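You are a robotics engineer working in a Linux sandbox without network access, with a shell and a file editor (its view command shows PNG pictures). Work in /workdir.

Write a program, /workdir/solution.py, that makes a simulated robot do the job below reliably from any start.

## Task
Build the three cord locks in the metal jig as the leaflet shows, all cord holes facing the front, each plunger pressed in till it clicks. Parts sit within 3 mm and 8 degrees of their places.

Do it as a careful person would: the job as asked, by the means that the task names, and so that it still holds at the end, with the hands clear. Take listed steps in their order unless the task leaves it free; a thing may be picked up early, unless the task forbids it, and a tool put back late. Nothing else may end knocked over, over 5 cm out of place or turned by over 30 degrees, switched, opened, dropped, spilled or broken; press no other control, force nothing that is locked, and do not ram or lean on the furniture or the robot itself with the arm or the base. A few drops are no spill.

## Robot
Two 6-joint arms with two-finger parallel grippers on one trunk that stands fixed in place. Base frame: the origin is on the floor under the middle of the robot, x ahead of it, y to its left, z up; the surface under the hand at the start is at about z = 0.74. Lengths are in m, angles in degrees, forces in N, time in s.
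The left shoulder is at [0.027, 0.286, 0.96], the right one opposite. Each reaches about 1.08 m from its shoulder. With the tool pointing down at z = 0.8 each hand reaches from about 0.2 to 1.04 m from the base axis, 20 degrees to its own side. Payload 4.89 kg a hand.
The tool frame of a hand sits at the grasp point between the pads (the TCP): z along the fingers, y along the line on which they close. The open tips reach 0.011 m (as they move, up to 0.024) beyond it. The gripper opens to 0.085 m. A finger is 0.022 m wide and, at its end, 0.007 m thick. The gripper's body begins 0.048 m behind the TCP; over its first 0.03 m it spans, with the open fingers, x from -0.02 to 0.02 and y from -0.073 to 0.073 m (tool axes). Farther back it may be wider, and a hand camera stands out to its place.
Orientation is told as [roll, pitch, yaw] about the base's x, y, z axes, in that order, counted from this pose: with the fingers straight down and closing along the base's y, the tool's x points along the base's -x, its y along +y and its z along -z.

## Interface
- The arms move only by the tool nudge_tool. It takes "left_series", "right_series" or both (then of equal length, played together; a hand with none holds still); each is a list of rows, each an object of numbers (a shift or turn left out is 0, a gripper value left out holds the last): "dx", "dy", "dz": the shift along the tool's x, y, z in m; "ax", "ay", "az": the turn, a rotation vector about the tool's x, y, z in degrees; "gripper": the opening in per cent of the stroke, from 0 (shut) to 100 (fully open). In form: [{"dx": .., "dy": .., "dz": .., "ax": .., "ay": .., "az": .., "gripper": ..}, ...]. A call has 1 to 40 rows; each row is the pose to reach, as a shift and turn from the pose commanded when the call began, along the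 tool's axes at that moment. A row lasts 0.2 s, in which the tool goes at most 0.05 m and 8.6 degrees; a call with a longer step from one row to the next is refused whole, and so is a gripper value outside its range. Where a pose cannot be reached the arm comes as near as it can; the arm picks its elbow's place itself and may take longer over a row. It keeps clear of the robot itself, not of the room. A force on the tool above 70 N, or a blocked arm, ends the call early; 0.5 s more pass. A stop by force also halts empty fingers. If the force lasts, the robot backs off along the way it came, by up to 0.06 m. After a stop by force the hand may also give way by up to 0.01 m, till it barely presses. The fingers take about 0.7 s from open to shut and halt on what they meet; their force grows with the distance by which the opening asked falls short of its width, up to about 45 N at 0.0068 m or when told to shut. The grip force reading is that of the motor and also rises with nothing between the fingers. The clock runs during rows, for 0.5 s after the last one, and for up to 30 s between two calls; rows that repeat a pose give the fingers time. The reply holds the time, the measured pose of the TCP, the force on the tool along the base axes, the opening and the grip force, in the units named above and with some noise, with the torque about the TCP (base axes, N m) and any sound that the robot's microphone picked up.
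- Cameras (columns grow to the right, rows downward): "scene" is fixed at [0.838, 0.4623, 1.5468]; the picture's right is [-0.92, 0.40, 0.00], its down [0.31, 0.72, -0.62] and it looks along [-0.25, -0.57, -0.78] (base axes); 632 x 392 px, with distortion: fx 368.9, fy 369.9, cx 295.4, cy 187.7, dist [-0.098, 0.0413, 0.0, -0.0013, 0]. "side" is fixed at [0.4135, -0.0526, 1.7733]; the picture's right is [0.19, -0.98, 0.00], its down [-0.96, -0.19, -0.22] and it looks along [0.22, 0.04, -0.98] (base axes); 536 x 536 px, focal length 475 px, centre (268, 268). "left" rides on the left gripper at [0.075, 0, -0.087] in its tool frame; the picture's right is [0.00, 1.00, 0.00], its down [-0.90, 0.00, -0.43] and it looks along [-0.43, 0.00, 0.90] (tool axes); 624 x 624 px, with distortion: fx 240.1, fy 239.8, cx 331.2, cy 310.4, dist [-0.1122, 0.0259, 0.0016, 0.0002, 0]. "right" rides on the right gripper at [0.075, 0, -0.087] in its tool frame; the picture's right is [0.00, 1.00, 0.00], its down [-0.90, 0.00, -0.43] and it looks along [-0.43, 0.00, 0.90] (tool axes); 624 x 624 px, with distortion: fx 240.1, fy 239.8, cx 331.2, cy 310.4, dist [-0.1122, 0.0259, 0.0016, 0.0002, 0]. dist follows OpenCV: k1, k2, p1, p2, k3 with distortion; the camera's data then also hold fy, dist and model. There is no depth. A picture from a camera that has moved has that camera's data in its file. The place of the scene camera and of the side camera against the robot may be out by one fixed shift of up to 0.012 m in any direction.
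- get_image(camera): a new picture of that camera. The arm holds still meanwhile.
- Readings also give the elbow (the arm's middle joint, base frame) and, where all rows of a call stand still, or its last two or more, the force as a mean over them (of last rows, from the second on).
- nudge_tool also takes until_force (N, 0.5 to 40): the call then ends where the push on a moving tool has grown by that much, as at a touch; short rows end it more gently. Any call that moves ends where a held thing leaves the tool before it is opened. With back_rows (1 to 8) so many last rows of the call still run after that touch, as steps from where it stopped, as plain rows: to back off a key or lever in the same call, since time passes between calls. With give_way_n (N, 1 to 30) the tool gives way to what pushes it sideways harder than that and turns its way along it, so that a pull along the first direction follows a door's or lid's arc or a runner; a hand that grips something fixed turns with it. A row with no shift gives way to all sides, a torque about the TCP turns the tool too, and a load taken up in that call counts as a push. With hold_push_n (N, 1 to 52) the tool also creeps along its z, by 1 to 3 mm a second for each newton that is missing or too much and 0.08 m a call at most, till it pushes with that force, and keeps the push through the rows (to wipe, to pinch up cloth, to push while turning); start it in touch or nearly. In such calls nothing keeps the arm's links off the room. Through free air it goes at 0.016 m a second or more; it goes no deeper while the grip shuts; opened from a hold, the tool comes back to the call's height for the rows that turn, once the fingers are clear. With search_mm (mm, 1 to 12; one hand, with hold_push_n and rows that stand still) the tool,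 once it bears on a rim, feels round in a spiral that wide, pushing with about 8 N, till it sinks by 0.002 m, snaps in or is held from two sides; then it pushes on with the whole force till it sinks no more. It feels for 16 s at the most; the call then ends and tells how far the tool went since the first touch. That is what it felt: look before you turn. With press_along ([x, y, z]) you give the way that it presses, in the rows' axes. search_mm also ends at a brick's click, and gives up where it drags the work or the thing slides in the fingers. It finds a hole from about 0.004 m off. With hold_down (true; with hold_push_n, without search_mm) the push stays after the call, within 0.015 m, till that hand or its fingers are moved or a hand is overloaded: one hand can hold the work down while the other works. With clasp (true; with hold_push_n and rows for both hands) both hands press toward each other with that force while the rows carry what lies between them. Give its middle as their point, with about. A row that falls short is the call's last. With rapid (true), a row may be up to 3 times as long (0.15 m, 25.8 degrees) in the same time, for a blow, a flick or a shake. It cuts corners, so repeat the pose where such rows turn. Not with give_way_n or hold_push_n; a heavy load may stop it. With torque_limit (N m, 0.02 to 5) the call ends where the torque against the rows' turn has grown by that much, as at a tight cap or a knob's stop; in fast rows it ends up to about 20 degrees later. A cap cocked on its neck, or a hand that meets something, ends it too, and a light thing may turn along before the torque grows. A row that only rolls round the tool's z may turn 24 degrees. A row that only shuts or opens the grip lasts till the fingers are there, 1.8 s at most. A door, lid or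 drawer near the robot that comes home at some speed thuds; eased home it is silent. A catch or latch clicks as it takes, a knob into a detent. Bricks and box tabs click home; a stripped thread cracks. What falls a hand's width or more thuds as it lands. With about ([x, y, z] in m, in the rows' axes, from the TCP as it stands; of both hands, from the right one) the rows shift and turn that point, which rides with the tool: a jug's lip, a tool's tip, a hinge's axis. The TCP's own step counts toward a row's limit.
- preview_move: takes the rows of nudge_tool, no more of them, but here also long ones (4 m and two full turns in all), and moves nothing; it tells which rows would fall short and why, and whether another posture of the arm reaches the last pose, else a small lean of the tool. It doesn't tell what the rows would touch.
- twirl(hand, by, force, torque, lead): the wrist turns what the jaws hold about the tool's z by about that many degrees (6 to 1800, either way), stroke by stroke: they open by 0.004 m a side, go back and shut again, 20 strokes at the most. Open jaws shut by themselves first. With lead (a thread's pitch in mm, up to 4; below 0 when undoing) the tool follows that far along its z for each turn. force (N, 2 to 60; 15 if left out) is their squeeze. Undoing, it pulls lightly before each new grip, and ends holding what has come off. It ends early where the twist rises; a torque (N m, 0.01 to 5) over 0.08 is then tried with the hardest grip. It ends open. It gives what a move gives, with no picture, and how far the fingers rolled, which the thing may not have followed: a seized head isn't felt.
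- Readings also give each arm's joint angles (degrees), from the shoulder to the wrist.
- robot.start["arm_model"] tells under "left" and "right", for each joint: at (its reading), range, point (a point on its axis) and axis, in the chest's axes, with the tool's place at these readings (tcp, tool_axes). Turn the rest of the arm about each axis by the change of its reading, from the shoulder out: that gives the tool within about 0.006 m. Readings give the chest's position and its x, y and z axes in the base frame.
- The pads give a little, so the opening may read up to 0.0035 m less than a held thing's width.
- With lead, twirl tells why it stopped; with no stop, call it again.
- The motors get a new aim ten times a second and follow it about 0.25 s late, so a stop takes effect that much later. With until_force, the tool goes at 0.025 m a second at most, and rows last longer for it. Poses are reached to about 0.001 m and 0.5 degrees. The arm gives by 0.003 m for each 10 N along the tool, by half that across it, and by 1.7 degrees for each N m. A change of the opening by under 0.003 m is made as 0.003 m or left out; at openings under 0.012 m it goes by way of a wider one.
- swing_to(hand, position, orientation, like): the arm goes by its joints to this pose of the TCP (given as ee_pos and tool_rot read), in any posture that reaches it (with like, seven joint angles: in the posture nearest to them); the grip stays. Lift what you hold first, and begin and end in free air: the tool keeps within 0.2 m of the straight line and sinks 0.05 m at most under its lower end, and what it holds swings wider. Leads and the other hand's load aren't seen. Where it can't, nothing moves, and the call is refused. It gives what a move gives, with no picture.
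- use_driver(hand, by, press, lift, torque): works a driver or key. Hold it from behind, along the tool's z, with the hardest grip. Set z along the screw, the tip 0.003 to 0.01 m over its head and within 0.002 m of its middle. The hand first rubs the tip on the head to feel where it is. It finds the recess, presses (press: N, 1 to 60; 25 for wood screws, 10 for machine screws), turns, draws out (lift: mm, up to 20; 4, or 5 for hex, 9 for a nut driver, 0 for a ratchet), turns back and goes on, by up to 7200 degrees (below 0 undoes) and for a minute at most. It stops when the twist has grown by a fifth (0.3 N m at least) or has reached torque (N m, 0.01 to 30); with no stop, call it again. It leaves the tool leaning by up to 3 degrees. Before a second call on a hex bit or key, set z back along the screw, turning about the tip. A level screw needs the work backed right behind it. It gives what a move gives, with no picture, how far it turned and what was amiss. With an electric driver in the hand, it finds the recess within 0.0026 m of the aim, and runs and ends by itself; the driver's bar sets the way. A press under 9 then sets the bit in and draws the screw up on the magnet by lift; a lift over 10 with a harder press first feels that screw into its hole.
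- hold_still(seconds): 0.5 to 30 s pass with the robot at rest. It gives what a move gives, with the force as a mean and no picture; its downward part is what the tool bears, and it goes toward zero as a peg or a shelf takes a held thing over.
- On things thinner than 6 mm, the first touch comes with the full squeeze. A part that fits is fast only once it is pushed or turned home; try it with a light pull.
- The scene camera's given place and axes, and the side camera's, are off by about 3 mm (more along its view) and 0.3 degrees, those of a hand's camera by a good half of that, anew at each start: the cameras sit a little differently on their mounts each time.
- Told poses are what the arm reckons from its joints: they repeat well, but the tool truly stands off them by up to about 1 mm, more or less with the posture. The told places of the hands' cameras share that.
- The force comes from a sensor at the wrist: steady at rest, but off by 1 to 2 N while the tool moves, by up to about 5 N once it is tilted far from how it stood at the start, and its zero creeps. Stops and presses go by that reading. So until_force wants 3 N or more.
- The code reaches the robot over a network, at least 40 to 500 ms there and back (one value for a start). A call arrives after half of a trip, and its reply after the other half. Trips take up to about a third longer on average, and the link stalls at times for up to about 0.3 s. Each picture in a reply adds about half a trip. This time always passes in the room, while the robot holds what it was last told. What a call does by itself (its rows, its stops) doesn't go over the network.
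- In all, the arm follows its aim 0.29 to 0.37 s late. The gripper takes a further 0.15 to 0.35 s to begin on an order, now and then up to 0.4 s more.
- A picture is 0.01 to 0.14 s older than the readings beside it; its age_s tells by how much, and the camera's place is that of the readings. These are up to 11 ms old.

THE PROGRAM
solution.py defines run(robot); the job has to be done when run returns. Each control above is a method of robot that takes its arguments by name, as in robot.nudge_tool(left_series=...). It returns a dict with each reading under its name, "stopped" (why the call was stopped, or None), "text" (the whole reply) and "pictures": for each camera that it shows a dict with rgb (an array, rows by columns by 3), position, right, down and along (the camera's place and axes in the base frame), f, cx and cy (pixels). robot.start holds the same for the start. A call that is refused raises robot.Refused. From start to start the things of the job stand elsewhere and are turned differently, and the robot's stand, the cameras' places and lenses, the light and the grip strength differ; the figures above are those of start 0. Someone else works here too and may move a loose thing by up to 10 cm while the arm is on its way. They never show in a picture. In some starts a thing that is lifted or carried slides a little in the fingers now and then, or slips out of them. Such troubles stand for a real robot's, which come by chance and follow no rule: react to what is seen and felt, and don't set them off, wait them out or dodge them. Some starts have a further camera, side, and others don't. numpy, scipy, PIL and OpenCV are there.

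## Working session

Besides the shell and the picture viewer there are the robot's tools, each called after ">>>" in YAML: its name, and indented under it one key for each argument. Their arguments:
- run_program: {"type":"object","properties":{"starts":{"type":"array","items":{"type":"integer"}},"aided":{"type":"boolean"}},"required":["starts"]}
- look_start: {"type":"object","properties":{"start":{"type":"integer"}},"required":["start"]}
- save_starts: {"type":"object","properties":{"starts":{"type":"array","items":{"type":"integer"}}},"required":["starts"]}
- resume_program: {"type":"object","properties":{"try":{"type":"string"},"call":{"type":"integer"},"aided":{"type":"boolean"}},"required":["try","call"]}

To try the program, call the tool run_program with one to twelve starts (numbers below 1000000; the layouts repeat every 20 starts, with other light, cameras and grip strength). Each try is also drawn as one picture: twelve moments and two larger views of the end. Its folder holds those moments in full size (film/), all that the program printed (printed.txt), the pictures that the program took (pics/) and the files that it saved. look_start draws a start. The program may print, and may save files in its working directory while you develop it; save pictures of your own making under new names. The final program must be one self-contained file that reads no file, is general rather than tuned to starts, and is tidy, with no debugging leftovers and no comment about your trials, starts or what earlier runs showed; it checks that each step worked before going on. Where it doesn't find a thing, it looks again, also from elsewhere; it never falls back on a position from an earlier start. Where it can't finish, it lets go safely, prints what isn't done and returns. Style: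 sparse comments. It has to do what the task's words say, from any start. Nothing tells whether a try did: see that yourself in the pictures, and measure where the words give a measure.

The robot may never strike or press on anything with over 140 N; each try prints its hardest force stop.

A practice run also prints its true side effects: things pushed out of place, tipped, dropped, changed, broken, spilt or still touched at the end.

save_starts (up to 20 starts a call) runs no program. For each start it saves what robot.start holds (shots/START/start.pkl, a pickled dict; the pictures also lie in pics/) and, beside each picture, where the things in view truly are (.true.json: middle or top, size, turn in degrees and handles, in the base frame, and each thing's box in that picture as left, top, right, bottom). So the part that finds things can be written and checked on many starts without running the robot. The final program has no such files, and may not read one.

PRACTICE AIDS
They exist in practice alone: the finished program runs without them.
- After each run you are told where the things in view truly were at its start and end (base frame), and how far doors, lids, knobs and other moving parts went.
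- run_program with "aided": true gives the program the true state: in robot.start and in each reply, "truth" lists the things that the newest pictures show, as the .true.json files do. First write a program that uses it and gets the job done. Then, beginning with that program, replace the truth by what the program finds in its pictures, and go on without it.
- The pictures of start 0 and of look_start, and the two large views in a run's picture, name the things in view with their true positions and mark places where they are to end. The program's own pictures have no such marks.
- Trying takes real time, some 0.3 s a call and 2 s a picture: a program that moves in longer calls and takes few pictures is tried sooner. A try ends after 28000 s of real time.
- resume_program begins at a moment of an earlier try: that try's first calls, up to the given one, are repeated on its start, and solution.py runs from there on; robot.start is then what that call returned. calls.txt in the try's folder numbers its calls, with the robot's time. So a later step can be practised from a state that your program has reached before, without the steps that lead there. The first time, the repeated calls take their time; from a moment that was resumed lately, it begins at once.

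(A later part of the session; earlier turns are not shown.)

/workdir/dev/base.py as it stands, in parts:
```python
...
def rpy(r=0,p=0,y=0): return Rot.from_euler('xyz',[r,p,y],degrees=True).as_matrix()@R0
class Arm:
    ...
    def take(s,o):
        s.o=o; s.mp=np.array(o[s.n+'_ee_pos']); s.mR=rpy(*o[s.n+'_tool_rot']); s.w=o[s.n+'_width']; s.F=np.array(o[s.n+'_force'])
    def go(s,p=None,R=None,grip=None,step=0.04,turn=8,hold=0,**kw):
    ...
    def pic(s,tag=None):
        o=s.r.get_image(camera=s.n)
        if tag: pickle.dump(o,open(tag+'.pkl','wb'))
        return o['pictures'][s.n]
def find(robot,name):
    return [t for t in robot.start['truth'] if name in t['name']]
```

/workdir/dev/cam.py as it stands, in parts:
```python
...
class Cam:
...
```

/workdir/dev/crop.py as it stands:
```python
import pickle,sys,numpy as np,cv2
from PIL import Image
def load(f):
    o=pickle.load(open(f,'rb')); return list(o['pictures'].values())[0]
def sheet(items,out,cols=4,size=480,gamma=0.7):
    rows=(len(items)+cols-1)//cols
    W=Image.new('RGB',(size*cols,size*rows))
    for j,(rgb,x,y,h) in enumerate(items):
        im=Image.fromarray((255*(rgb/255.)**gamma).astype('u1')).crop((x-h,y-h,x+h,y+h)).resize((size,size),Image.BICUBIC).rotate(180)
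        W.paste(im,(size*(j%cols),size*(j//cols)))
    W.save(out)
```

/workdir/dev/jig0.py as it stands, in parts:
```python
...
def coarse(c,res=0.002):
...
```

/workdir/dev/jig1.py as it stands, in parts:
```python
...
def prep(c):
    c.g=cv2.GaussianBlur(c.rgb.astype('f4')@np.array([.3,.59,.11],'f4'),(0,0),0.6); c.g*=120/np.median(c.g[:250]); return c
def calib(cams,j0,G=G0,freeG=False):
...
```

```bash
cd /workdir; mk(){ cat dev/base.py; grep -v '^import sys\|^from cam' dev/cam.py; sed -n '/^def template/,/^if __name/p' dev/jig0.py | head -n -1;  sed -n '/^from scipy.spatial/,/^if __name/p' dev/jig1.py | head -n -1; }; mk > dev/lib0.py; cat >> dev/lib0.py <<'E'
def setup(robot,A,J):
    cams=[]
    for i,(yaw,pitch,roll,h,f) in enumerate([(0,0,0,0.12,0.03),(70,0,0,0.07,0.03),(0,0,0,0.05,0.05),(-70,0,0,0.07,0.03)]):
        R=rpy(roll,pitch,yaw); fw=np.array([np.cos(np.radians(yaw)),np.sin(np.radians(yaw)),0])
        p=J+f*fw+[0,0,h]
        if i==0: A.go([p[0],p[1],0.9])
        A.go(p,R,hold=1); cams.append(prep(Cam(A.pic())))
    x,_,_=calib(cams,[J[0],J[1],.756,0],np.array([24.15,-36.15,105.15,-18.74,-31.15,16.75,11.5])/1e3)
    print(A.n,np.round(x[:10]*1e3,2)); pickle.dump(x,open(A.n+'_cal.pkl','wb'))
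    return x
def st(A,tag):
    o=A.o; print(tag,'t',o['t'],'p',A.mp,'cmd-meas',np.round((A.p-A.mp)*1e3,1),'rot',o[A.n+'_tool_rot'],'F',A.F,'w',A.w,'gf',o[A.n+'_grasp_force'],'stop',o['stopped'],{k:o[k] for k in o if 'sound' in k or 'hear' in k})
def exact(A,p,R=None):
    A.go(p,R,hold=1)
    e=np.array(p)-A.mp
    if np.abs(e).max()>0.00015: A.go(A.p+e,hold=1)
def tr(robot,name):
    o=robot.get_image(camera='side'); return [(t['centre'],t['yaw'],t['tilt'],t['foot_top_z']) for t in o['truth'] if name in t['name']]
E
(cat dev/lib0.py; cat <<'E'
def run(robot):
    b=max(coarse(Cam(robot.start['pictures'][k]),0.003) for k in ('left','side'))
    J=np.array([b[1],b[2],0.756])
    L=Arm(robot,'left'); Rr=Arm(robot,'right')
    Rr.go([0.5,-0.45,1.0])
    x=setup(robot,L,J); J=x[:3]; A=L
    A.go([0.5,0.15,0.82],rpy())
    for w in (85,40,30,21,12,0):
        A.go([0.5,0.15,0.772],grip=w/0.85,hold=4); st(A,f'w{w}'); A.pic(f'w{w}')
        o=A.go([0.5,0.15,0.745],step=0.002,until_force=4); st(A,'touch')
        if w==85: print(o['text'])
        A.take(robot.hold_still(seconds=0.5)); st(A,'still')
        A.go([0.5,0.15,0.772]); st(A,'up')
    for k,(name,dy) in enumerate((('red',0.06),('black',0))):
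        t=find(robot,name+' cord lock barrel')[0]; c=np.array(t['centre']); yaw=(t['yaw']+180)%180-90
        A.go([*A.p[:2],0.83]); A.go([c[0],c[1],0.83],rpy(0,0,yaw),grip=42); exact(A,[c[0],c[1],0.783]); st(A,'at'); A.pic(f'pre{k}')
        A.go(grip=0,hold=4); st(A,'grip'); A.pic(f'grip{k}')
        A.go([c[0],c[1],0.83]); st(A,'lift')
        A.go([J[0],J[1]+dy,0.83],rpy()); exact(A,[J[0],J[1]+dy,0.803]); st(A,'hover'); A.pic(f'hover{k}')
        o=A.go(A.p-[0,0,0.025],step=0.002,until_force=5); st(A,'down'); A.pic(f'down{k}')
        print(tr(robot,name+' cord lock barrel'))
        A.go(grip=42,hold=4); st(A,'open'); A.pic(f'open{k}'); A.go([*A.p[:2],0.83]); A.pic(f'up{k}')
        print(tr(robot,name+' cord lock barrel'))
    t=find(robot,'spring')[0]; print(t)
    c=np.array([0.747,-0.068,0]); dy=0.06
    A.go([c[0],c[1],0.84],rpy(),grip=30); exact(A,[c[0],c[1],0.7705]); st(A,'at'); A.pic('spre')
    A.go(grip=10,hold=4); st(A,'grip'); A.pic('sgrip')
    A.go([c[0],c[1],0.84]); A.go([J[0],J[1]+dy,0.84]); exact(A,[J[0],J[1]+dy,0.817]); st(A,'hover'); A.pic('shover')
    o=A.go(A.p-[0,0,0.014],step=0.002,until_force=4); st(A,'down'); A.pic('sdown')
    A.go(grip=25,hold=4); st(A,'open'); A.go([*A.p[:2],0.83],grip=100); A.go([J[0]+0.075,J[1]+dy,0.81]); A.pic('stop'); A.go([J[0]+0.06,J[1]+dy,0.81]); A.pic('stop2')
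    print(tr(robot,'lock spring'))
    t=find(robot,'red cord lock plunger')[0]; c=np.array(t['centre']); yaw=(t['yaw']+180)%180-90
    A.go([0.5,0.45,1.0])
    A=Rr; J=setup(robot,A,J)[:3]
    A.go([*A.p[:2],0.85]); A.go([c[0],c[1],0.85],rpy(0,0,yaw),grip=42); exact(A,[c[0],c[1],0.794]); st(A,'at'); A.pic('ppre')
    A.go(grip=0,hold=4); st(A,'grip'); A.pic('pgrip')
    A.go([c[0],c[1],0.85]); A.go([J[0],J[1]+dy,0.85],rpy()); exact(A,[J[0],J[1]+dy,0.83]); st(A,'hover'); A.pic('phover')
    o=A.go(A.p-[0,0,0.035],step=0.002,until_force=4); st(A,'down'); A.pic('pdown')
    print(tr(robot,'red cord lock'))
    for i in range(22):
        o=A.go(A.p-[0,0,0.001]); st(A,'push')
        if 'click' in o['text']: print(o['text'])
        if A.F[2]>35: break
    A.pic('ppush'); print(tr(robot,'cord lock'))
    A.go(A.p+[0,0,0.008]); st(A,'ease')
    A.go(grip=42,hold=4); st(A,'open'); A.pic('popen'); A.go([*A.p[:2],0.83],grip=100); A.go([J[0]-0.04,J[1]+dy,0.80]); A.pic('pend')
    print(tr(robot,'cord lock'))
E
) > solution.py
```

```text
(no output)
```

>>> run_program:
  starts: [1]
  aided: true

```text
start 1: the program ran to its end; ended at 196 s after 153 calls; force stops 0; side effects: none; picture: runs/005_start1/film.png
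truly, at the start (base frame, m): red cord lock barrel middle [0.5, 0.011, 0.756], turned 16.0 degrees; cord lock spring middle [0.499, -0.32, 0.747], turned 135.0 degrees; black cord lock barrel middle [0.72, 0.012, 0.756], turned 139.0 degrees; cord lock spring middle [0.747, -0.068, 0.747], turned -101.0 degrees; teal cord lock barrel middle [0.704, -0.058, 0.756], turned -31.0 degrees; cord lock spring middle [0.554, -0.301, 0.747], turned -14.0 degrees; red cord lock plunger middle [0.734, -0.26, 0.763], turned -95.0 degrees; black cord lock plunger middle [0.614, -0.249, 0.763], turned -95.0 degrees; teal cord lock plunger middle [0.674, -0.254, 0.763], turned -95.0 degrees; brass bag foot middle [0.61, -0.39, 0.754], turned -90.0 degrees; brass bag foot middle [0.68, -0.39, 0.754], turned -90.0 degrees; brass bag foot middle [0.61, -0.45, 0.754], turned -90.0 degrees; spring block middle [0.677, -0.226, 0.746], turned -95.0 degrees; barrel block middle [0.67, 0.155, 0.746], turned -90.0 degrees; brass bag foot middle [0.68, -0.45, 0.754], turned -90.0 degrees; leaflet middle [0.918, 0.079, 0.873], turned -92.0 degrees
truly, at the end (base frame, m): red cord lock barrel middle [0.647, 0.031, 0.761], turned 89.0 degrees; cord lock spring middle [0.499, -0.32, 0.747], turned 135.0 degrees; black cord lock barrel middle [0.646, -0.03, 0.761], turned 90.0 degrees; cord lock spring middle [0.647, 0.031, 0.756], turned -124.0 degrees; teal cord lock barrel middle [0.705, -0.058, 0.756], turned -31.0 degrees; cord lock spring middle [0.554, -0.301, 0.747], turned -14.0 degrees; red cord lock plunger middle [0.75, -0.061, 0.755], turned 50.0 degrees; black cord lock plunger middle [0.614, -0.249, 0.763], turned -95.0 degrees; teal cord lock plunger middle [0.674, -0.254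, 0.763], turned -95.0 degrees; barrel block middle [0.67, 0.155, 0.746], turned -90.0 degrees; spring block middle [0.677, -0.226, 0.746], turned -95.0 degrees; leaflet middle [0.918, 0.079, 0.873], turned -92.0 degrees; brass bag foot middle [0.61, -0.39, 0.754], turned -90.0 degrees; brass bag foot middle [0.68, -0.39, 0.754], turned -90.0 degrees
0.647  0.0292 0.802 ] cmd-meas [-0.6 -0.2 -8.7] rot [0.0, 0.0, -0.4] F [-2.3 -2.1 20.5] w 0.0 gf 30.7 stop None {}
push t 179.4 p [0.6472 0.0293 0.802 ] cmd-meas [-0.8 -0.3 -9.7] rot [-0.1, 0.2, -0.4] F [-4.7 -3.5 23.2] w 0.0 gf 31.2 stop None {}
push t 180.4 p [0.647  0.0293 0.8019] cmd-meas [ -0.6  -0.3 -10.6] rot [0.0, 0.0, -0.4] F [-3.9 -3.  25.6] w 0.0 gf 30.5 stop None {}
push t 181.4 p [0.647  0.0292 0.8019] cmd-meas [ -0.6  -0.2 -11.6] rot [0.0, 0.0, -0.4] F [-2.9 -2.8 24.2] w 0.0 gf 30.8 stop None {}
push t 182.4 p [0.647  0.0292 0.8019] cmd-meas [ -0.6  -0.2 -12.6] rot [0.0, 0.0, -0.4] F [-3.9 -3.3 28.8] w 0.0 gf 30.8 stop None {}
push t 183.5 p [0.6471 0.0293 0.8019] cmd-meas [ -0.7  -0.3 -13.6] rot [0.0, 0.0, -0.4] F [-3.8 -3.7 30.1] w 0.0 gf 30.7 stop None {}
push t 184.5 p [0.6471 0.0293 0.8019] cmd-meas [ -0.7  -0.3 -14.6] rot [0.0, 0.0, -0.4] F [-4.8 -3.6 30.9] w 0.0 gf 31.0 stop None {}
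push t 185.5 p [0.6471 0.0293 0.8018] cmd-meas [ -0.7  -0.3 -15.5] rot [0.0, 0.0, -0.4] F [-5.2 -4.2 32.9] w 0.0 gf 30.3 stop None {}
push t 186.5 p [0.6471 0.0293 0.8018] cmd-meas [ -0.7  -0.3 -16.5] rot [0.0, 0.0, -0.4] F [-5.5 -4.3 34.5] w 0.0 gf 31.4 stop None {}
push t 187.6 p [0.6471 0.0293 0.8018] cmd-meas [ -0.7  -0.3 -17.5] rot [0.0, 0.0, -0.4] F [-6.2 -4.7 37.1] w 0.0 gf 30.9 stop None {}
[([0.647, 0.031, 0.761], 89.0, 1, [0.745, 0.778]), ([0.499, -0.32, 0.747], 135.0, 0, [0.74, 0.754]), ([0.646, -0.03, 0.761], 90.0, 0, [0.745, 0.778]), ([0.647, 0.031, 0.756], -124.0, 1, [0.749, 0.763]), ([0.705, -0.058, 0.756], -31.0, 0, [0.74, 0.773]), ([0.554, -0.301, 0.747], -14.0, 0, [0.74, 0.754]), ([0.75, -0.061, 0.755], 50.0, 180, [0.74, 0.77]), ([0.614, -0.249, 0.763], -95.0, 0, [0.748, 0.778]), ([0.674, -0.254, 0.763], -95.0, 0, [0.748, 0.778])]
ease t 189.2 p [0.6471 0.0293 0.802 ] cmd-meas [-0.7 -0.3 -9.7] rot [0.0, 0.0, -0.4] F [-2.7 -2.9 22.9] w 0.0 gf 30.6 stop None {}
open t 191.8 p [0.6475 0.0295 0.8016] cmd-meas [-1.1 -0.5 -9.3] rot [0.0, 0.1, -0.4] F [ 0.4 -0.1  1.6] w 0.036 gf 0.1 stop None {}
[([0.647, 0.031, 0.761], 89.0, 0, [0.745, 0.778]), ([0.499, -0.32, 0.747], 135.0, 0, [0.74, 0.754]), ([0.646, -0.03, 0.761], 90.0, 0, [0.745, 0.778]), ([0.647, 0.031, 0.756], -124.0, 0, [0.749, 0.763]), ([0.705, -0.058, 0.756], -31.0, 0, [0.74, 0.773]), ([0.554, -0.301, 0.747], -14.0, 0, [0.74, 0.754]), ([0.75, -0.061, 0.755], 50.0, 180, [0.74, 0.77]), ([0.614, -0.249, 0.763], -95.0, 0, [0.748, 0.778]), ([0.674, -0.254, 0.763], -95.0, 0, [0.748, 0.778])]
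```

```bash
cd /workdir; cut -c1-260 runs/005_start1/printed.txt | head -120
```

```text
left [645.7  -29.68 753.47   3.49  -1.12  -1.43  -1.41  -1.89   4.01  -2.08]
w85 t 20.4 p [0.5003 0.1501 0.7718] cmd-meas [-0.3 -0.1  0.2] rot [0.0, 0.0, -0.2] F [-0.1  0.3  0. ] w 0.0851 gf 0.2 stop None {}
stopped stopped in row 13 (left hand): the force on the tool changed by as much as was asked; the commanded pose now lies on the row's line, as far along as the tool got
touch t 24.0 p [0.5001 0.1501 0.7509] cmd-meas [0. 0. 0.] rot [0.0, 0.0, -0.2] F [0.8 0.  0.9] w 0.0851 gf 0.0 stop stopped in row 13 (left hand): the force on the tool changed by as much as was asked; the commanded pose now lies on the row's line, as far alon
t: 24.0
left_ee_pos: [0.5001, 0.1501, 0.7509]
left_tool_rot: [0.0, 0.0, -0.2]
left_force: [0.8, 0.0, 0.9]
left_ft_torque: [-0.01, 0.12, 0.01]
left_width: 0.0851
left_grasp_force: 0.0
left_joint angles: [16.5, 28.6, 0.0, 121.5, 150.1, 90.0, 16.3]
left_elbow: [0.253, 0.355, 1.333]
right_ee_pos: [0.4997, -0.4498, 1.0004]
right_tool_rot: [-0.1, 0.0, 0.0]
right_force: [0.2, 0.1, 0.5]
right_ft_torque: [-0.03, 0.03, -0.03]
right_width: 0.0851
right_grasp_force: 0.0
right_joint angles: [-21.5, -6.3, 0.0, 117.2, 111.0, 90.1, -21.5]
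right_elbow: [0.0191, -0.396, 1.3818]
left joints allow a turn about the tool's z of: [190.0, -150.0]
chest position: [-0.0001, -0.0001, 0.9599]
chest axes: [[1.0, 0.0, 0.0], [0.0, 1.0, 0.0], [0.0, 0.0, 1.0]]
stopped in row 13 (left hand): the force on the tool changed by as much as was asked; the commanded pose now lies on the row's line, as far along as the tool got
still t 25.2 p [0.5001 0.1501 0.7509] cmd-meas [0. 0. 0.] rot [0.0, 0.0, -0.2] F [0.5 0.  0.2] w 0.0851 gf 0.0 stop None {}
up t 26.3 p [0.5    0.1502 0.7723] cmd-meas [ 0.  -0.2 -0.3] rot [0.0, 0.0, -0.2] F [ 0.   0.6 -1. ] w 0.0851 gf 0.0 stop None {}
w40 t 28.7 p [0.5    0.1501 0.7724] cmd-meas [ 0.  -0.1 -0.4] rot [0.0, 0.0, -0.2] F [ 0.3  0.6 -0.6] w 0.0399 gf 0.1 stop None {}
stopped stopped in row 7 (left hand): the force on the tool changed by as much as was asked; the commanded pose now lies on the row's line, as far along as the tool got
touch t 31.1 p [0.5    0.1499 0.7627] cmd-meas [0. 0. 0.] rot [0.0, 0.0, -0.2] F [-0.5  0.8  0.7] w 0.0399 gf 0.1 stop stopped in row 7 (left hand): the force on the tool changed by as much as was asked; the commanded pose now lies on the row's line, as far al
still t 32.4 p [0.5    0.1499 0.7627] cmd-meas [0. 0. 0.] rot [0.0, 0.0, -0.2] F [-0.2  0.7  0. ] w 0.0399 gf 0.1 stop None {}
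up t 33.4 p [0.4998 0.1501 0.772 ] cmd-meas [ 0.2 -0.1  0. ] rot [0.0, 0.0, -0.2] F [-0.1  0.1 -0.5] w 0.0399 gf 0.0 stop None {}
w30 t 35.4 p [0.4999 0.1501 0.7719] cmd-meas [ 0.1 -0.1  0.1] rot [0.0, 0.0, -0.2] F [ 0.   0.3 -0.5] w 0.03 gf 0.0 stop None {}
stopped stopped in row 6 (left hand): the force on the tool changed by as much as was asked; the commanded pose now lies on the row's line, as far along as the tool got
touch t 37.7 p [0.4999 0.1499 0.7637] cmd-meas [0. 0. 0.] rot [0.0, 0.0, -0.2] F [ 0.4 -0.1  1.2] w 0.03 gf 0.1 stop stopped in row 6 (left hand): the force on the tool changed by as much as was asked; the commanded pose now lies on the row's line, as far alon
still t 38.9 p [0.4999 0.1498 0.7637] cmd-meas [0.  0.1 0. ] rot [0.0, 0.0, -0.2] F [ 0.7  0.3 -0.2] w 0.03 gf 0.0 stop None {}
up t 40.0 p [0.5008 0.1503 0.7721] cmd-meas [-0.8 -0.3 -0.1] rot [0.0, 0.0, -0.2] F [-0.3  0.8  0. ] w 0.03 gf 0.0 stop None {}
w21 t 42.2 p [0.4998 0.15   0.7718] cmd-meas [0.2 0.  0.2] rot [0.0, 0.0, -0.2] F [ 0.3  0.  -0.3] w 0.0211 gf 0.0 stop None {}
stopped stopped in row 6 (left hand): the force on the tool changed by as much as was asked; the commanded pose now lies on the row's line, as far along as the tool got
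touch t 44.5 p [0.5003 0.15   0.7644] cmd-meas [0. 0. 0.] rot [0.0, 0.0, -0.2] F [0.5 0.6 0.8] w 0.0211 gf 0.1 stop stopped in row 6 (left hand): the force on the tool changed by as much as was asked; the commanded pose now lies on the row's line, as far along
still t 45.7 p [0.5002 0.1499 0.7644] cmd-meas [0.1 0.1 0. ] rot [0.0, 0.0, -0.2] F [0.5 0.6 0.3] w 0.0211 gf 0.0 stop None {}
up t 46.7 p [0.4999 0.15   0.7719] cmd-meas [0.1 0.  0.1] rot [0.0, -0.1, -0.2] F [-0.1  0.3  0.2] w 0.0211 gf 0.1 stop None {}
w12 t 48.7 p [0.4999 0.15   0.7718] cmd-meas [0.1 0.  0.2] rot [0.0, 0.0, -0.2] F [0.  0.4 0. ] w 0.0119 gf 0.2 stop None {}
stopped stopped in row 6 (left hand): the force on the tool changed by as much as was asked; the commanded pose now lies on the row's line, as far along as the tool got
touch t 50.9 p [0.4997 0.1499 0.7646] cmd-meas [0. 0. 0.] rot [0.0, 0.0, -0.2] F [-0.1  0.6  0.8] w 0.0119 gf 0.0 stop stopped in row 6 (left hand): the force on the tool changed by as much as was asked; the commanded pose now lies on the row's line, as far al
still t 52.1 p [0.4997 0.1499 0.7646] cmd-meas [0. 0. 0.] rot [0.0, 0.0, -0.2] F [0.3 0.6 0.3] w 0.0119 gf 0.1 stop None {}
up t 53.2 p [0.5    0.1501 0.772 ] cmd-meas [ 0.  -0.1  0. ] rot [0.0, -0.1, -0.2] F [ 0.6 -0.3 -0.6] w 0.0119 gf 0.0 stop None {}
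w0 t 55.4 p [0.5    0.1501 0.772 ] cmd-meas [ 0.  -0.1  0. ] rot [0.0, -0.1, -0.2] F [ 0.4  0.  -0.4] w 0.0 gf 31.2 stop None {}
stopped stopped in row 6 (left hand): the force on the tool changed by as much as was asked; the commanded pose now lies on the row's line, as far along as the tool got
touch t 57.7 p [0.5004 0.1502 0.7642] cmd-meas [0. 0. 0.] rot [0.0, 0.0, -0.2] F [0.5 0.  0.8] w 0.0 gf 31.2 stop stopped in row 6 (left hand): the force on the tool changed by as much as was asked; the commanded pose now lies on the row's line, as far along a
still t 58.9 p [0.5004 0.1502 0.7642] cmd-meas [0. 0. 0.] rot [0.0, -0.1, -0.2] F [0.2 0.6 0.4] w 0.0 gf 31.0 stop None {}
up t 59.9 p [0.5002 0.1504 0.7716] cmd-meas [-0.2 -0.4  0.4] rot [0.0, -0.1, -0.2] F [ 0.3  0.1 -0.5] w 0.0 gf 30.9 stop None {}
at t 66.6 p [0.5003 0.011  0.7828] cmd-meas [-0.6  0.   0.3] rot [0.0, 0.0, -73.6] F [0.5 0.1 0.1] w 0.036 gf 0.1 stop None {}
grip t 69.1 p [0.5003 0.0109 0.783 ] cmd-meas [-0.6  0.1  0.1] rot [0.0, 0.0, -73.6] F [ 0.8 -0.1  0.7] w 0.0221 gf 40.9 stop None {}
lift t 70.6 p [0.5005 0.0109 0.8301] cmd-meas [-0.5  0.1 -0.1] rot [0.0, 0.0, -73.6] F [ 0.1  0.4 -0.3] w 0.0221 gf 40.8 stop None {}
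hover t 75.9 p [0.6461 0.0308 0.8024] cmd-meas [-0.6 -1.   0.2] rot [0.0, -0.2, 0.1] F [0.  0.4 0.1] w 0.0221 gf 41.3 stop None {}
stopped stopped in row 10 (left hand): the force on the tool changed by as much as was asked; the commanded pose now lies on the row's line, as far along as the tool got
down t 78.9 p [0.6462 0.0304 0.7881] cmd-meas [0. 0. 0.] rot [0.0, -0.2, 0.1] F [0.8 0.3 0.4] w 0.0221 gf 41.4 stop stopped in row 10 (left hand): the force on the tool changed by as much as was asked; the commanded pose now lies on the row's line, as far alon
[([0.646, 0.031, 0.762], 89.0, 1, [0.745, 0.778])]
open t 81.7 p [0.6462 0.0304 0.7881] cmd-meas [0. 0. 0.] rot [0.0, -0.2, 0.1] F [0.7 0.1 0.4] w 0.0356 gf 0.0 stop None {}
[([0.647, 0.031, 0.761], 89.0, 0, [0.745, 0.778])]
at t 89.9 p [0.7198 0.0117 0.7834] cmd-meas [0.4 0.3 0.1] rot [0.1, 0.1, 49.1] F [ 0.4  0.2 -0.2] w 0.0356 gf 0.0 stop None {}
grip t 92.4 p [0.7198 0.0117 0.7835] cmd-meas [0.4 0.3 0. ] rot [0.1, 0.1, 49.1] F [0.2 0.5 0. ] w 0.0221 gf 40.9 stop None {}
lift t 93.9 p [0.7198 0.0117 0.8295] cmd-meas [0.2 0.3 0.5] rot [0.1, 0.1, 49.1] F [0.7 0.6 0.2] w 0.0221 gf 40.8 stop None {}
hover t 98.6 p [ 0.6458 -0.0297  0.803 ] cmd-meas [-0.2  0.   0.2] rot [0.0, 0.0, 0.3] F [0.6 0.6 0.1] w 0.0221 gf 41.0 stop None {}
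stopped stopped in row 11 (left hand): the force on the tool changed by as much as was asked; the commanded pose now lies on the row's line, as far along as the tool got
down t 101.7 p [ 0.6457 -0.0302  0.7885] cmd-meas [0. 0. 0.] rot [0.0, 0.0, 0.3] F [0.  1.  1.2] w 0.0221 gf 40.9 stop stopped in row 11 (left hand): the force on the tool changed by as much as was asked; the commanded pose now lies on the row's line, as far a
[([0.646, -0.03, 0.762], 90.0, 0, [0.745, 0.778])]
open t 104.5 p [ 0.6457 -0.0302  0.7885] cmd-meas [0. 0. 0.] rot [0.0, 0.0, 0.3] F [0.1 0.6 0.3] w 0.0356 gf 0.0 stop None {}
[([0.646, -0.03, 0.761], 90.0, 0, [0.745, 0.778])]
{'name': 'cord lock spring', 'centre': [0.499, -0.32, 0.747], 'size': [0.012, 0.012, 0.014], 'yaw': 135.0, 'tilt': 0, 'foot_top_z': [0.74, 0.754]}
at t 110.7 p [ 0.7472 -0.0679  0.7703] cmd-meas [0.5 0.2 0.4] rot [0.0, 0.0, -0.3] F [0.  0.2 0.2] w 0.0257 gf 0.1 stop None {}
grip t 113.4 p [ 0.7472 -0.0679  0.7703] cmd-meas [0.5 0.2 0.4] rot [0.0, 0.0, -0.3] F [ 0.   0.2 -0.2] w 0.0119 gf 18.6 stop None {}
hover t 119.1 p [0.6454 0.0305 0.8173] cmd-meas [ 0.7 -0.4 -0.5] rot [0.0, 0.0, -0.3] F [-0.1  0.3  0. ] w 0.0119 gf 18.4 stop None {}
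down t 121.8 p [0.6465 0.031  0.8029] cmd-meas [-0.4 -0.9 -0.1] rot [0.0, 0.0, -0.3] F [-0.2  0.4  0.3] w 0.0119 gf 18.6 stop None {}
open t 124.3 p [0.6465 0.031  0.803 ] cmd-meas [-0.4 -0.9 -0.2] rot [0.0, 0.0, -0.3] F [0.4 0.6 0.3] w 0.0208 gf 0.0 stop None {}
[([0.499, -0.32, 0.747], 135.0, 0, [0.74, 0.754]), ([0.646, 0.031, 0.756], -124.0, 0, [0.749, 0.763]), ([0.554, -0.301, 0.747], -14.0, 0, [0.74, 0.754])]
right [646.54 -30.83 712.78  11.55  -1.22 -17.72  37.15  -1.62   5.28 -15.79]
at t 155.0 p [ 0.7336 -0.2599  0.7946] cmd-meas [ 0.8 -0.2 -1.1] rot [0.1, 0.2, -5.1] F [-0.1 -0.2  1. ] w 0.0363 gf 0.1 stop None {}
grip t 157.7 p [ 0.7347 -0.2599  0.7935] cmd-meas [-0.3 -0.2  0. ] rot [0.1, 0.2, -5.1] F [ 0.2 -0.3  1.2] w 0.0195 gf 41.1 stop None {}
stopped stopped in row 8 (right hand): the held thing left the tool; the commanded pose is now the measured one
hover t 164.3 p [0.6465 0.0289 0.8297] cmd-meas [0.2 0.4 0.7] rot [-0.1, 0.3, -0.4] F [ 0.9 -1.   0.5] w 0.0 gf 29.6 stop None {}
stopped stopped in row 17 (right hand): the force on the tool changed by as much as was asked; the commanded pose now lies on the row's line, as far along as the tool got
down t 168.7 p [0.6464 0.029  0.8023] cmd-meas [0. 0. 0.] rot [-0.1, 0.3, -0.4] F [-0.1 -0.8  2.6] w 0.0 gf 30.6 stop stopped in row 17 (right hand): the force on the tool changed by as much as was asked; the commanded pose now lies on the row's line, as far a
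[([0.647, 0.031, 0.762], 89.0, 0, [0.745, 0.778]), ([0.75, -0.061, 0.755], 50.0, 180, [0.74, 0.77])]
push t 170.3 p [0.6464 0.029  0.8023] cmd-meas [ 0.  0. -1.] rot [-0.1, 0.2, -0.4] F [-0.2 -0.8  4.2] w 0.0 gf 31.2 stop None {}
push t 171.3 p [0.6464 0.029  0.8022] cmd-meas [ 0.   0.  -1.9] rot [-0.1, 0.2, -0.4] F [-0.6 -1.1  6.4] w 0.0 gf 30.6 stop None {}
push t 172.3 p [0.6465 0.0291 0.8022] cmd-meas [-0.1 -0.1 -2.9] rot [-0.1, 0.2, -0.4] F [-0.9 -1.6  8.2] w 0.0 gf 31.1 stop None {}
push t 173.4 p [0.6466 0.0291 0.8022] cmd-meas [-0.2 -0.1 -3.9] rot [-0.1, 0.2, -0.4] F [-1.6 -1.7 10.7] w 0.0 gf 30.6 stop None {}
push t 174.4 p [0.6468 0.0291 0.8021] cmd-meas [-0.4 -0.1 -4.8] rot [-0.1, 0.2, -0.4] F [-1.8 -2.  12.3] w 0.0 gf 30.8 stop None {}
push t 175.4 p [0.6471 0.0293 0.8021] cmd-meas [-0.7 -0.3 -5.8] rot [-0.1, 0.2, -0.4] F [-2.9 -2.7 15. ] w 0.0 gf 31.0 stop None {}
push t 176.4 p [0.6469 0.0291 0.8021] cmd-meas [-0.5 -0.1 -6.8] rot [0.0, 0.0, -0.4] F [-0.8 -1.6 15.8] w 0.0 gf 30.9 stop None {}
push t 177.4 p [0.6471 0.0293 0.802 ] cmd-meas [-0.7 -0.3 -7.7] rot [-0.1, 0.2, -0.4] F [-3.5 -3.1 18.8] w 0.0 gf 30.7 stop None {}
push t 178.4 p [0.647  0.0292 0.802 ] cmd-meas [-0.6 -0.2 -8.7] rot [0.0, 0.0, -0.4] F [-2.3 -2.1 20.5] w 0.0 gf 30.7 stop None {}
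push t 179.4 p [0.6472 0.0293 0.802 ] cmd-meas [-0.8 -0.3 -9.7] rot [-0.1, 0.2, -0.4] F [-4.7 -3.5 23.2] w 0.0 gf 31.2 stop None {}
push t 180.4 p [0.647  0.0293 0.8019] cmd-meas [ -0.6  -0.3 -10.6] rot [0.0, 0.0, -0.4] F [-3.9 -3.  25.6] w 0.0 gf 30.5 stop None {}
push t 181.4 p [0.647  0.0292 0.8019] cmd-meas [ -0.6  -0.2 -11.6] rot [0.0, 0.0, -0.4] F [-2.9 -2.8 24.2] w 0.0 gf 30.8 stop None {}
push t 182.4 p [0.647  0.0292 0.8019] cmd-meas [ -0.6  -0.2 -12.6] rot [0.0, 0.0, -0.4] F [-3.9 -3.3 28.8] w 0.0 gf 30.8 stop None {}
push t 183.5 p [0.6471 0.0293 0.8019] cmd-meas [ -0.7  -0.3 -13.6] rot [0.0, 0.0, -0.4] F [-3.8 -3.7 30.1] w 0.0 gf 30.7 stop None {}
push t 184.5 p [0.6471 0.0293 0.8019] cmd-meas [ -0.7  -0.3 -14.6] rot [0.0, 0.0, -0.4] F [-4.8 -3.6 30.9] w 0.0 gf 31.0 stop None {}
push t 185.5 p [0.6471 0.0293 0.8018] cmd-meas [ -0.7  -0.3 -15.5] rot [0.0, 0.0, -0.4] F [-5.2 -4.2 32.9] w 0.0 gf 30.3 stop None {}
push t 186.5 p [0.6471 0.0293 0.8018] cmd-meas [ -0.7  -0.3 -16.5] rot [0.0, 0.0, -0.4] F [-5.5 -4.3 34.5] w 0.0 gf 31.4 stop None {}
push t 187.6 p [0.6471 0.0293 0.8018] cmd-meas [ -0.7  -0.3 -17.5] rot [0.0, 0.0, -0.4] F [-6.2 -4.7 37.1] w 0.0 gf 30.9 stop None {}
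[([0.647, 0.031, 0.761], 89.0, 1, [0.745, 0.778]), ([0.499, -0.32, 0.747], 135.0, 0, [0.74, 0.754]), ([0.646, -0.03, 0.761], 90.0, 0, [0.745, 0.778]), ([0.647, 0.031, 0.756], -124.0, 1, [0.749, 0.763]), ([0.705, -0.058, 0.756], -31.0, 0, [0.74, 0.773]), ([0.55
ease t 189.2 p [0.6471 0.0293 0.802 ] cmd-meas [-0.7 -0.3 -9.7] rot [0.0, 0.0, -0.4] F [-2.7 -2.9 22.9] w 0.0 gf 30.6 stop None {}
open t 191.8 p [0.6475 0.0295 0.8016] cmd-meas [-1.1 -0.5 -9.3] rot [0.0, 0.1, -0.4] F [ 0.4 -0.1  1.6] w 0.036 gf 0.1 stop None {}
[([0.647, 0.031, 0.761], 89.0, 0, [0.745, 0.778]), ([0.499, -0.32, 0.747], 135.0, 0, [0.74, 0.754]), ([0.646, -0.03, 0.761], 90.0, 0, [0.745, 0.778]), ([0.647, 0.031, 0.756], -124.0, 0, [0.749, 0.763]), ([0.705, -0.058, 0.756], -31.0, 0, [0.74, 0.773]), ([0.55
```

```bash
cd /workdir; python3 -c "
import sys; sys.path.insert(0,'dev')
from crop import *
g=lambda n: load(f'runs/005_start1/{n}.pkl')['rgb']
sheet([(g(n),333,360,80) for n in 'pre0 grip0 hover0 down0 grip1 hover1 open1 up1 spre sgrip shover sdown ppre pgrip'.split()]+[(g('stop'),333,200,50),(g('stop2'),333,240,50)],'v/a.png')
W=Image.new('RGB',(624*3,624*2))
for j,n in enumerate('w85 w40 w30 w21 w12 w0'.split()):
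    W.paste(Image.fromarray((255*(g(n)/255.)**.7).astype('u1')),(624*(j%3),624*(j//3)))
W.save('v/b.png')
"
```

```text
(no output)
```

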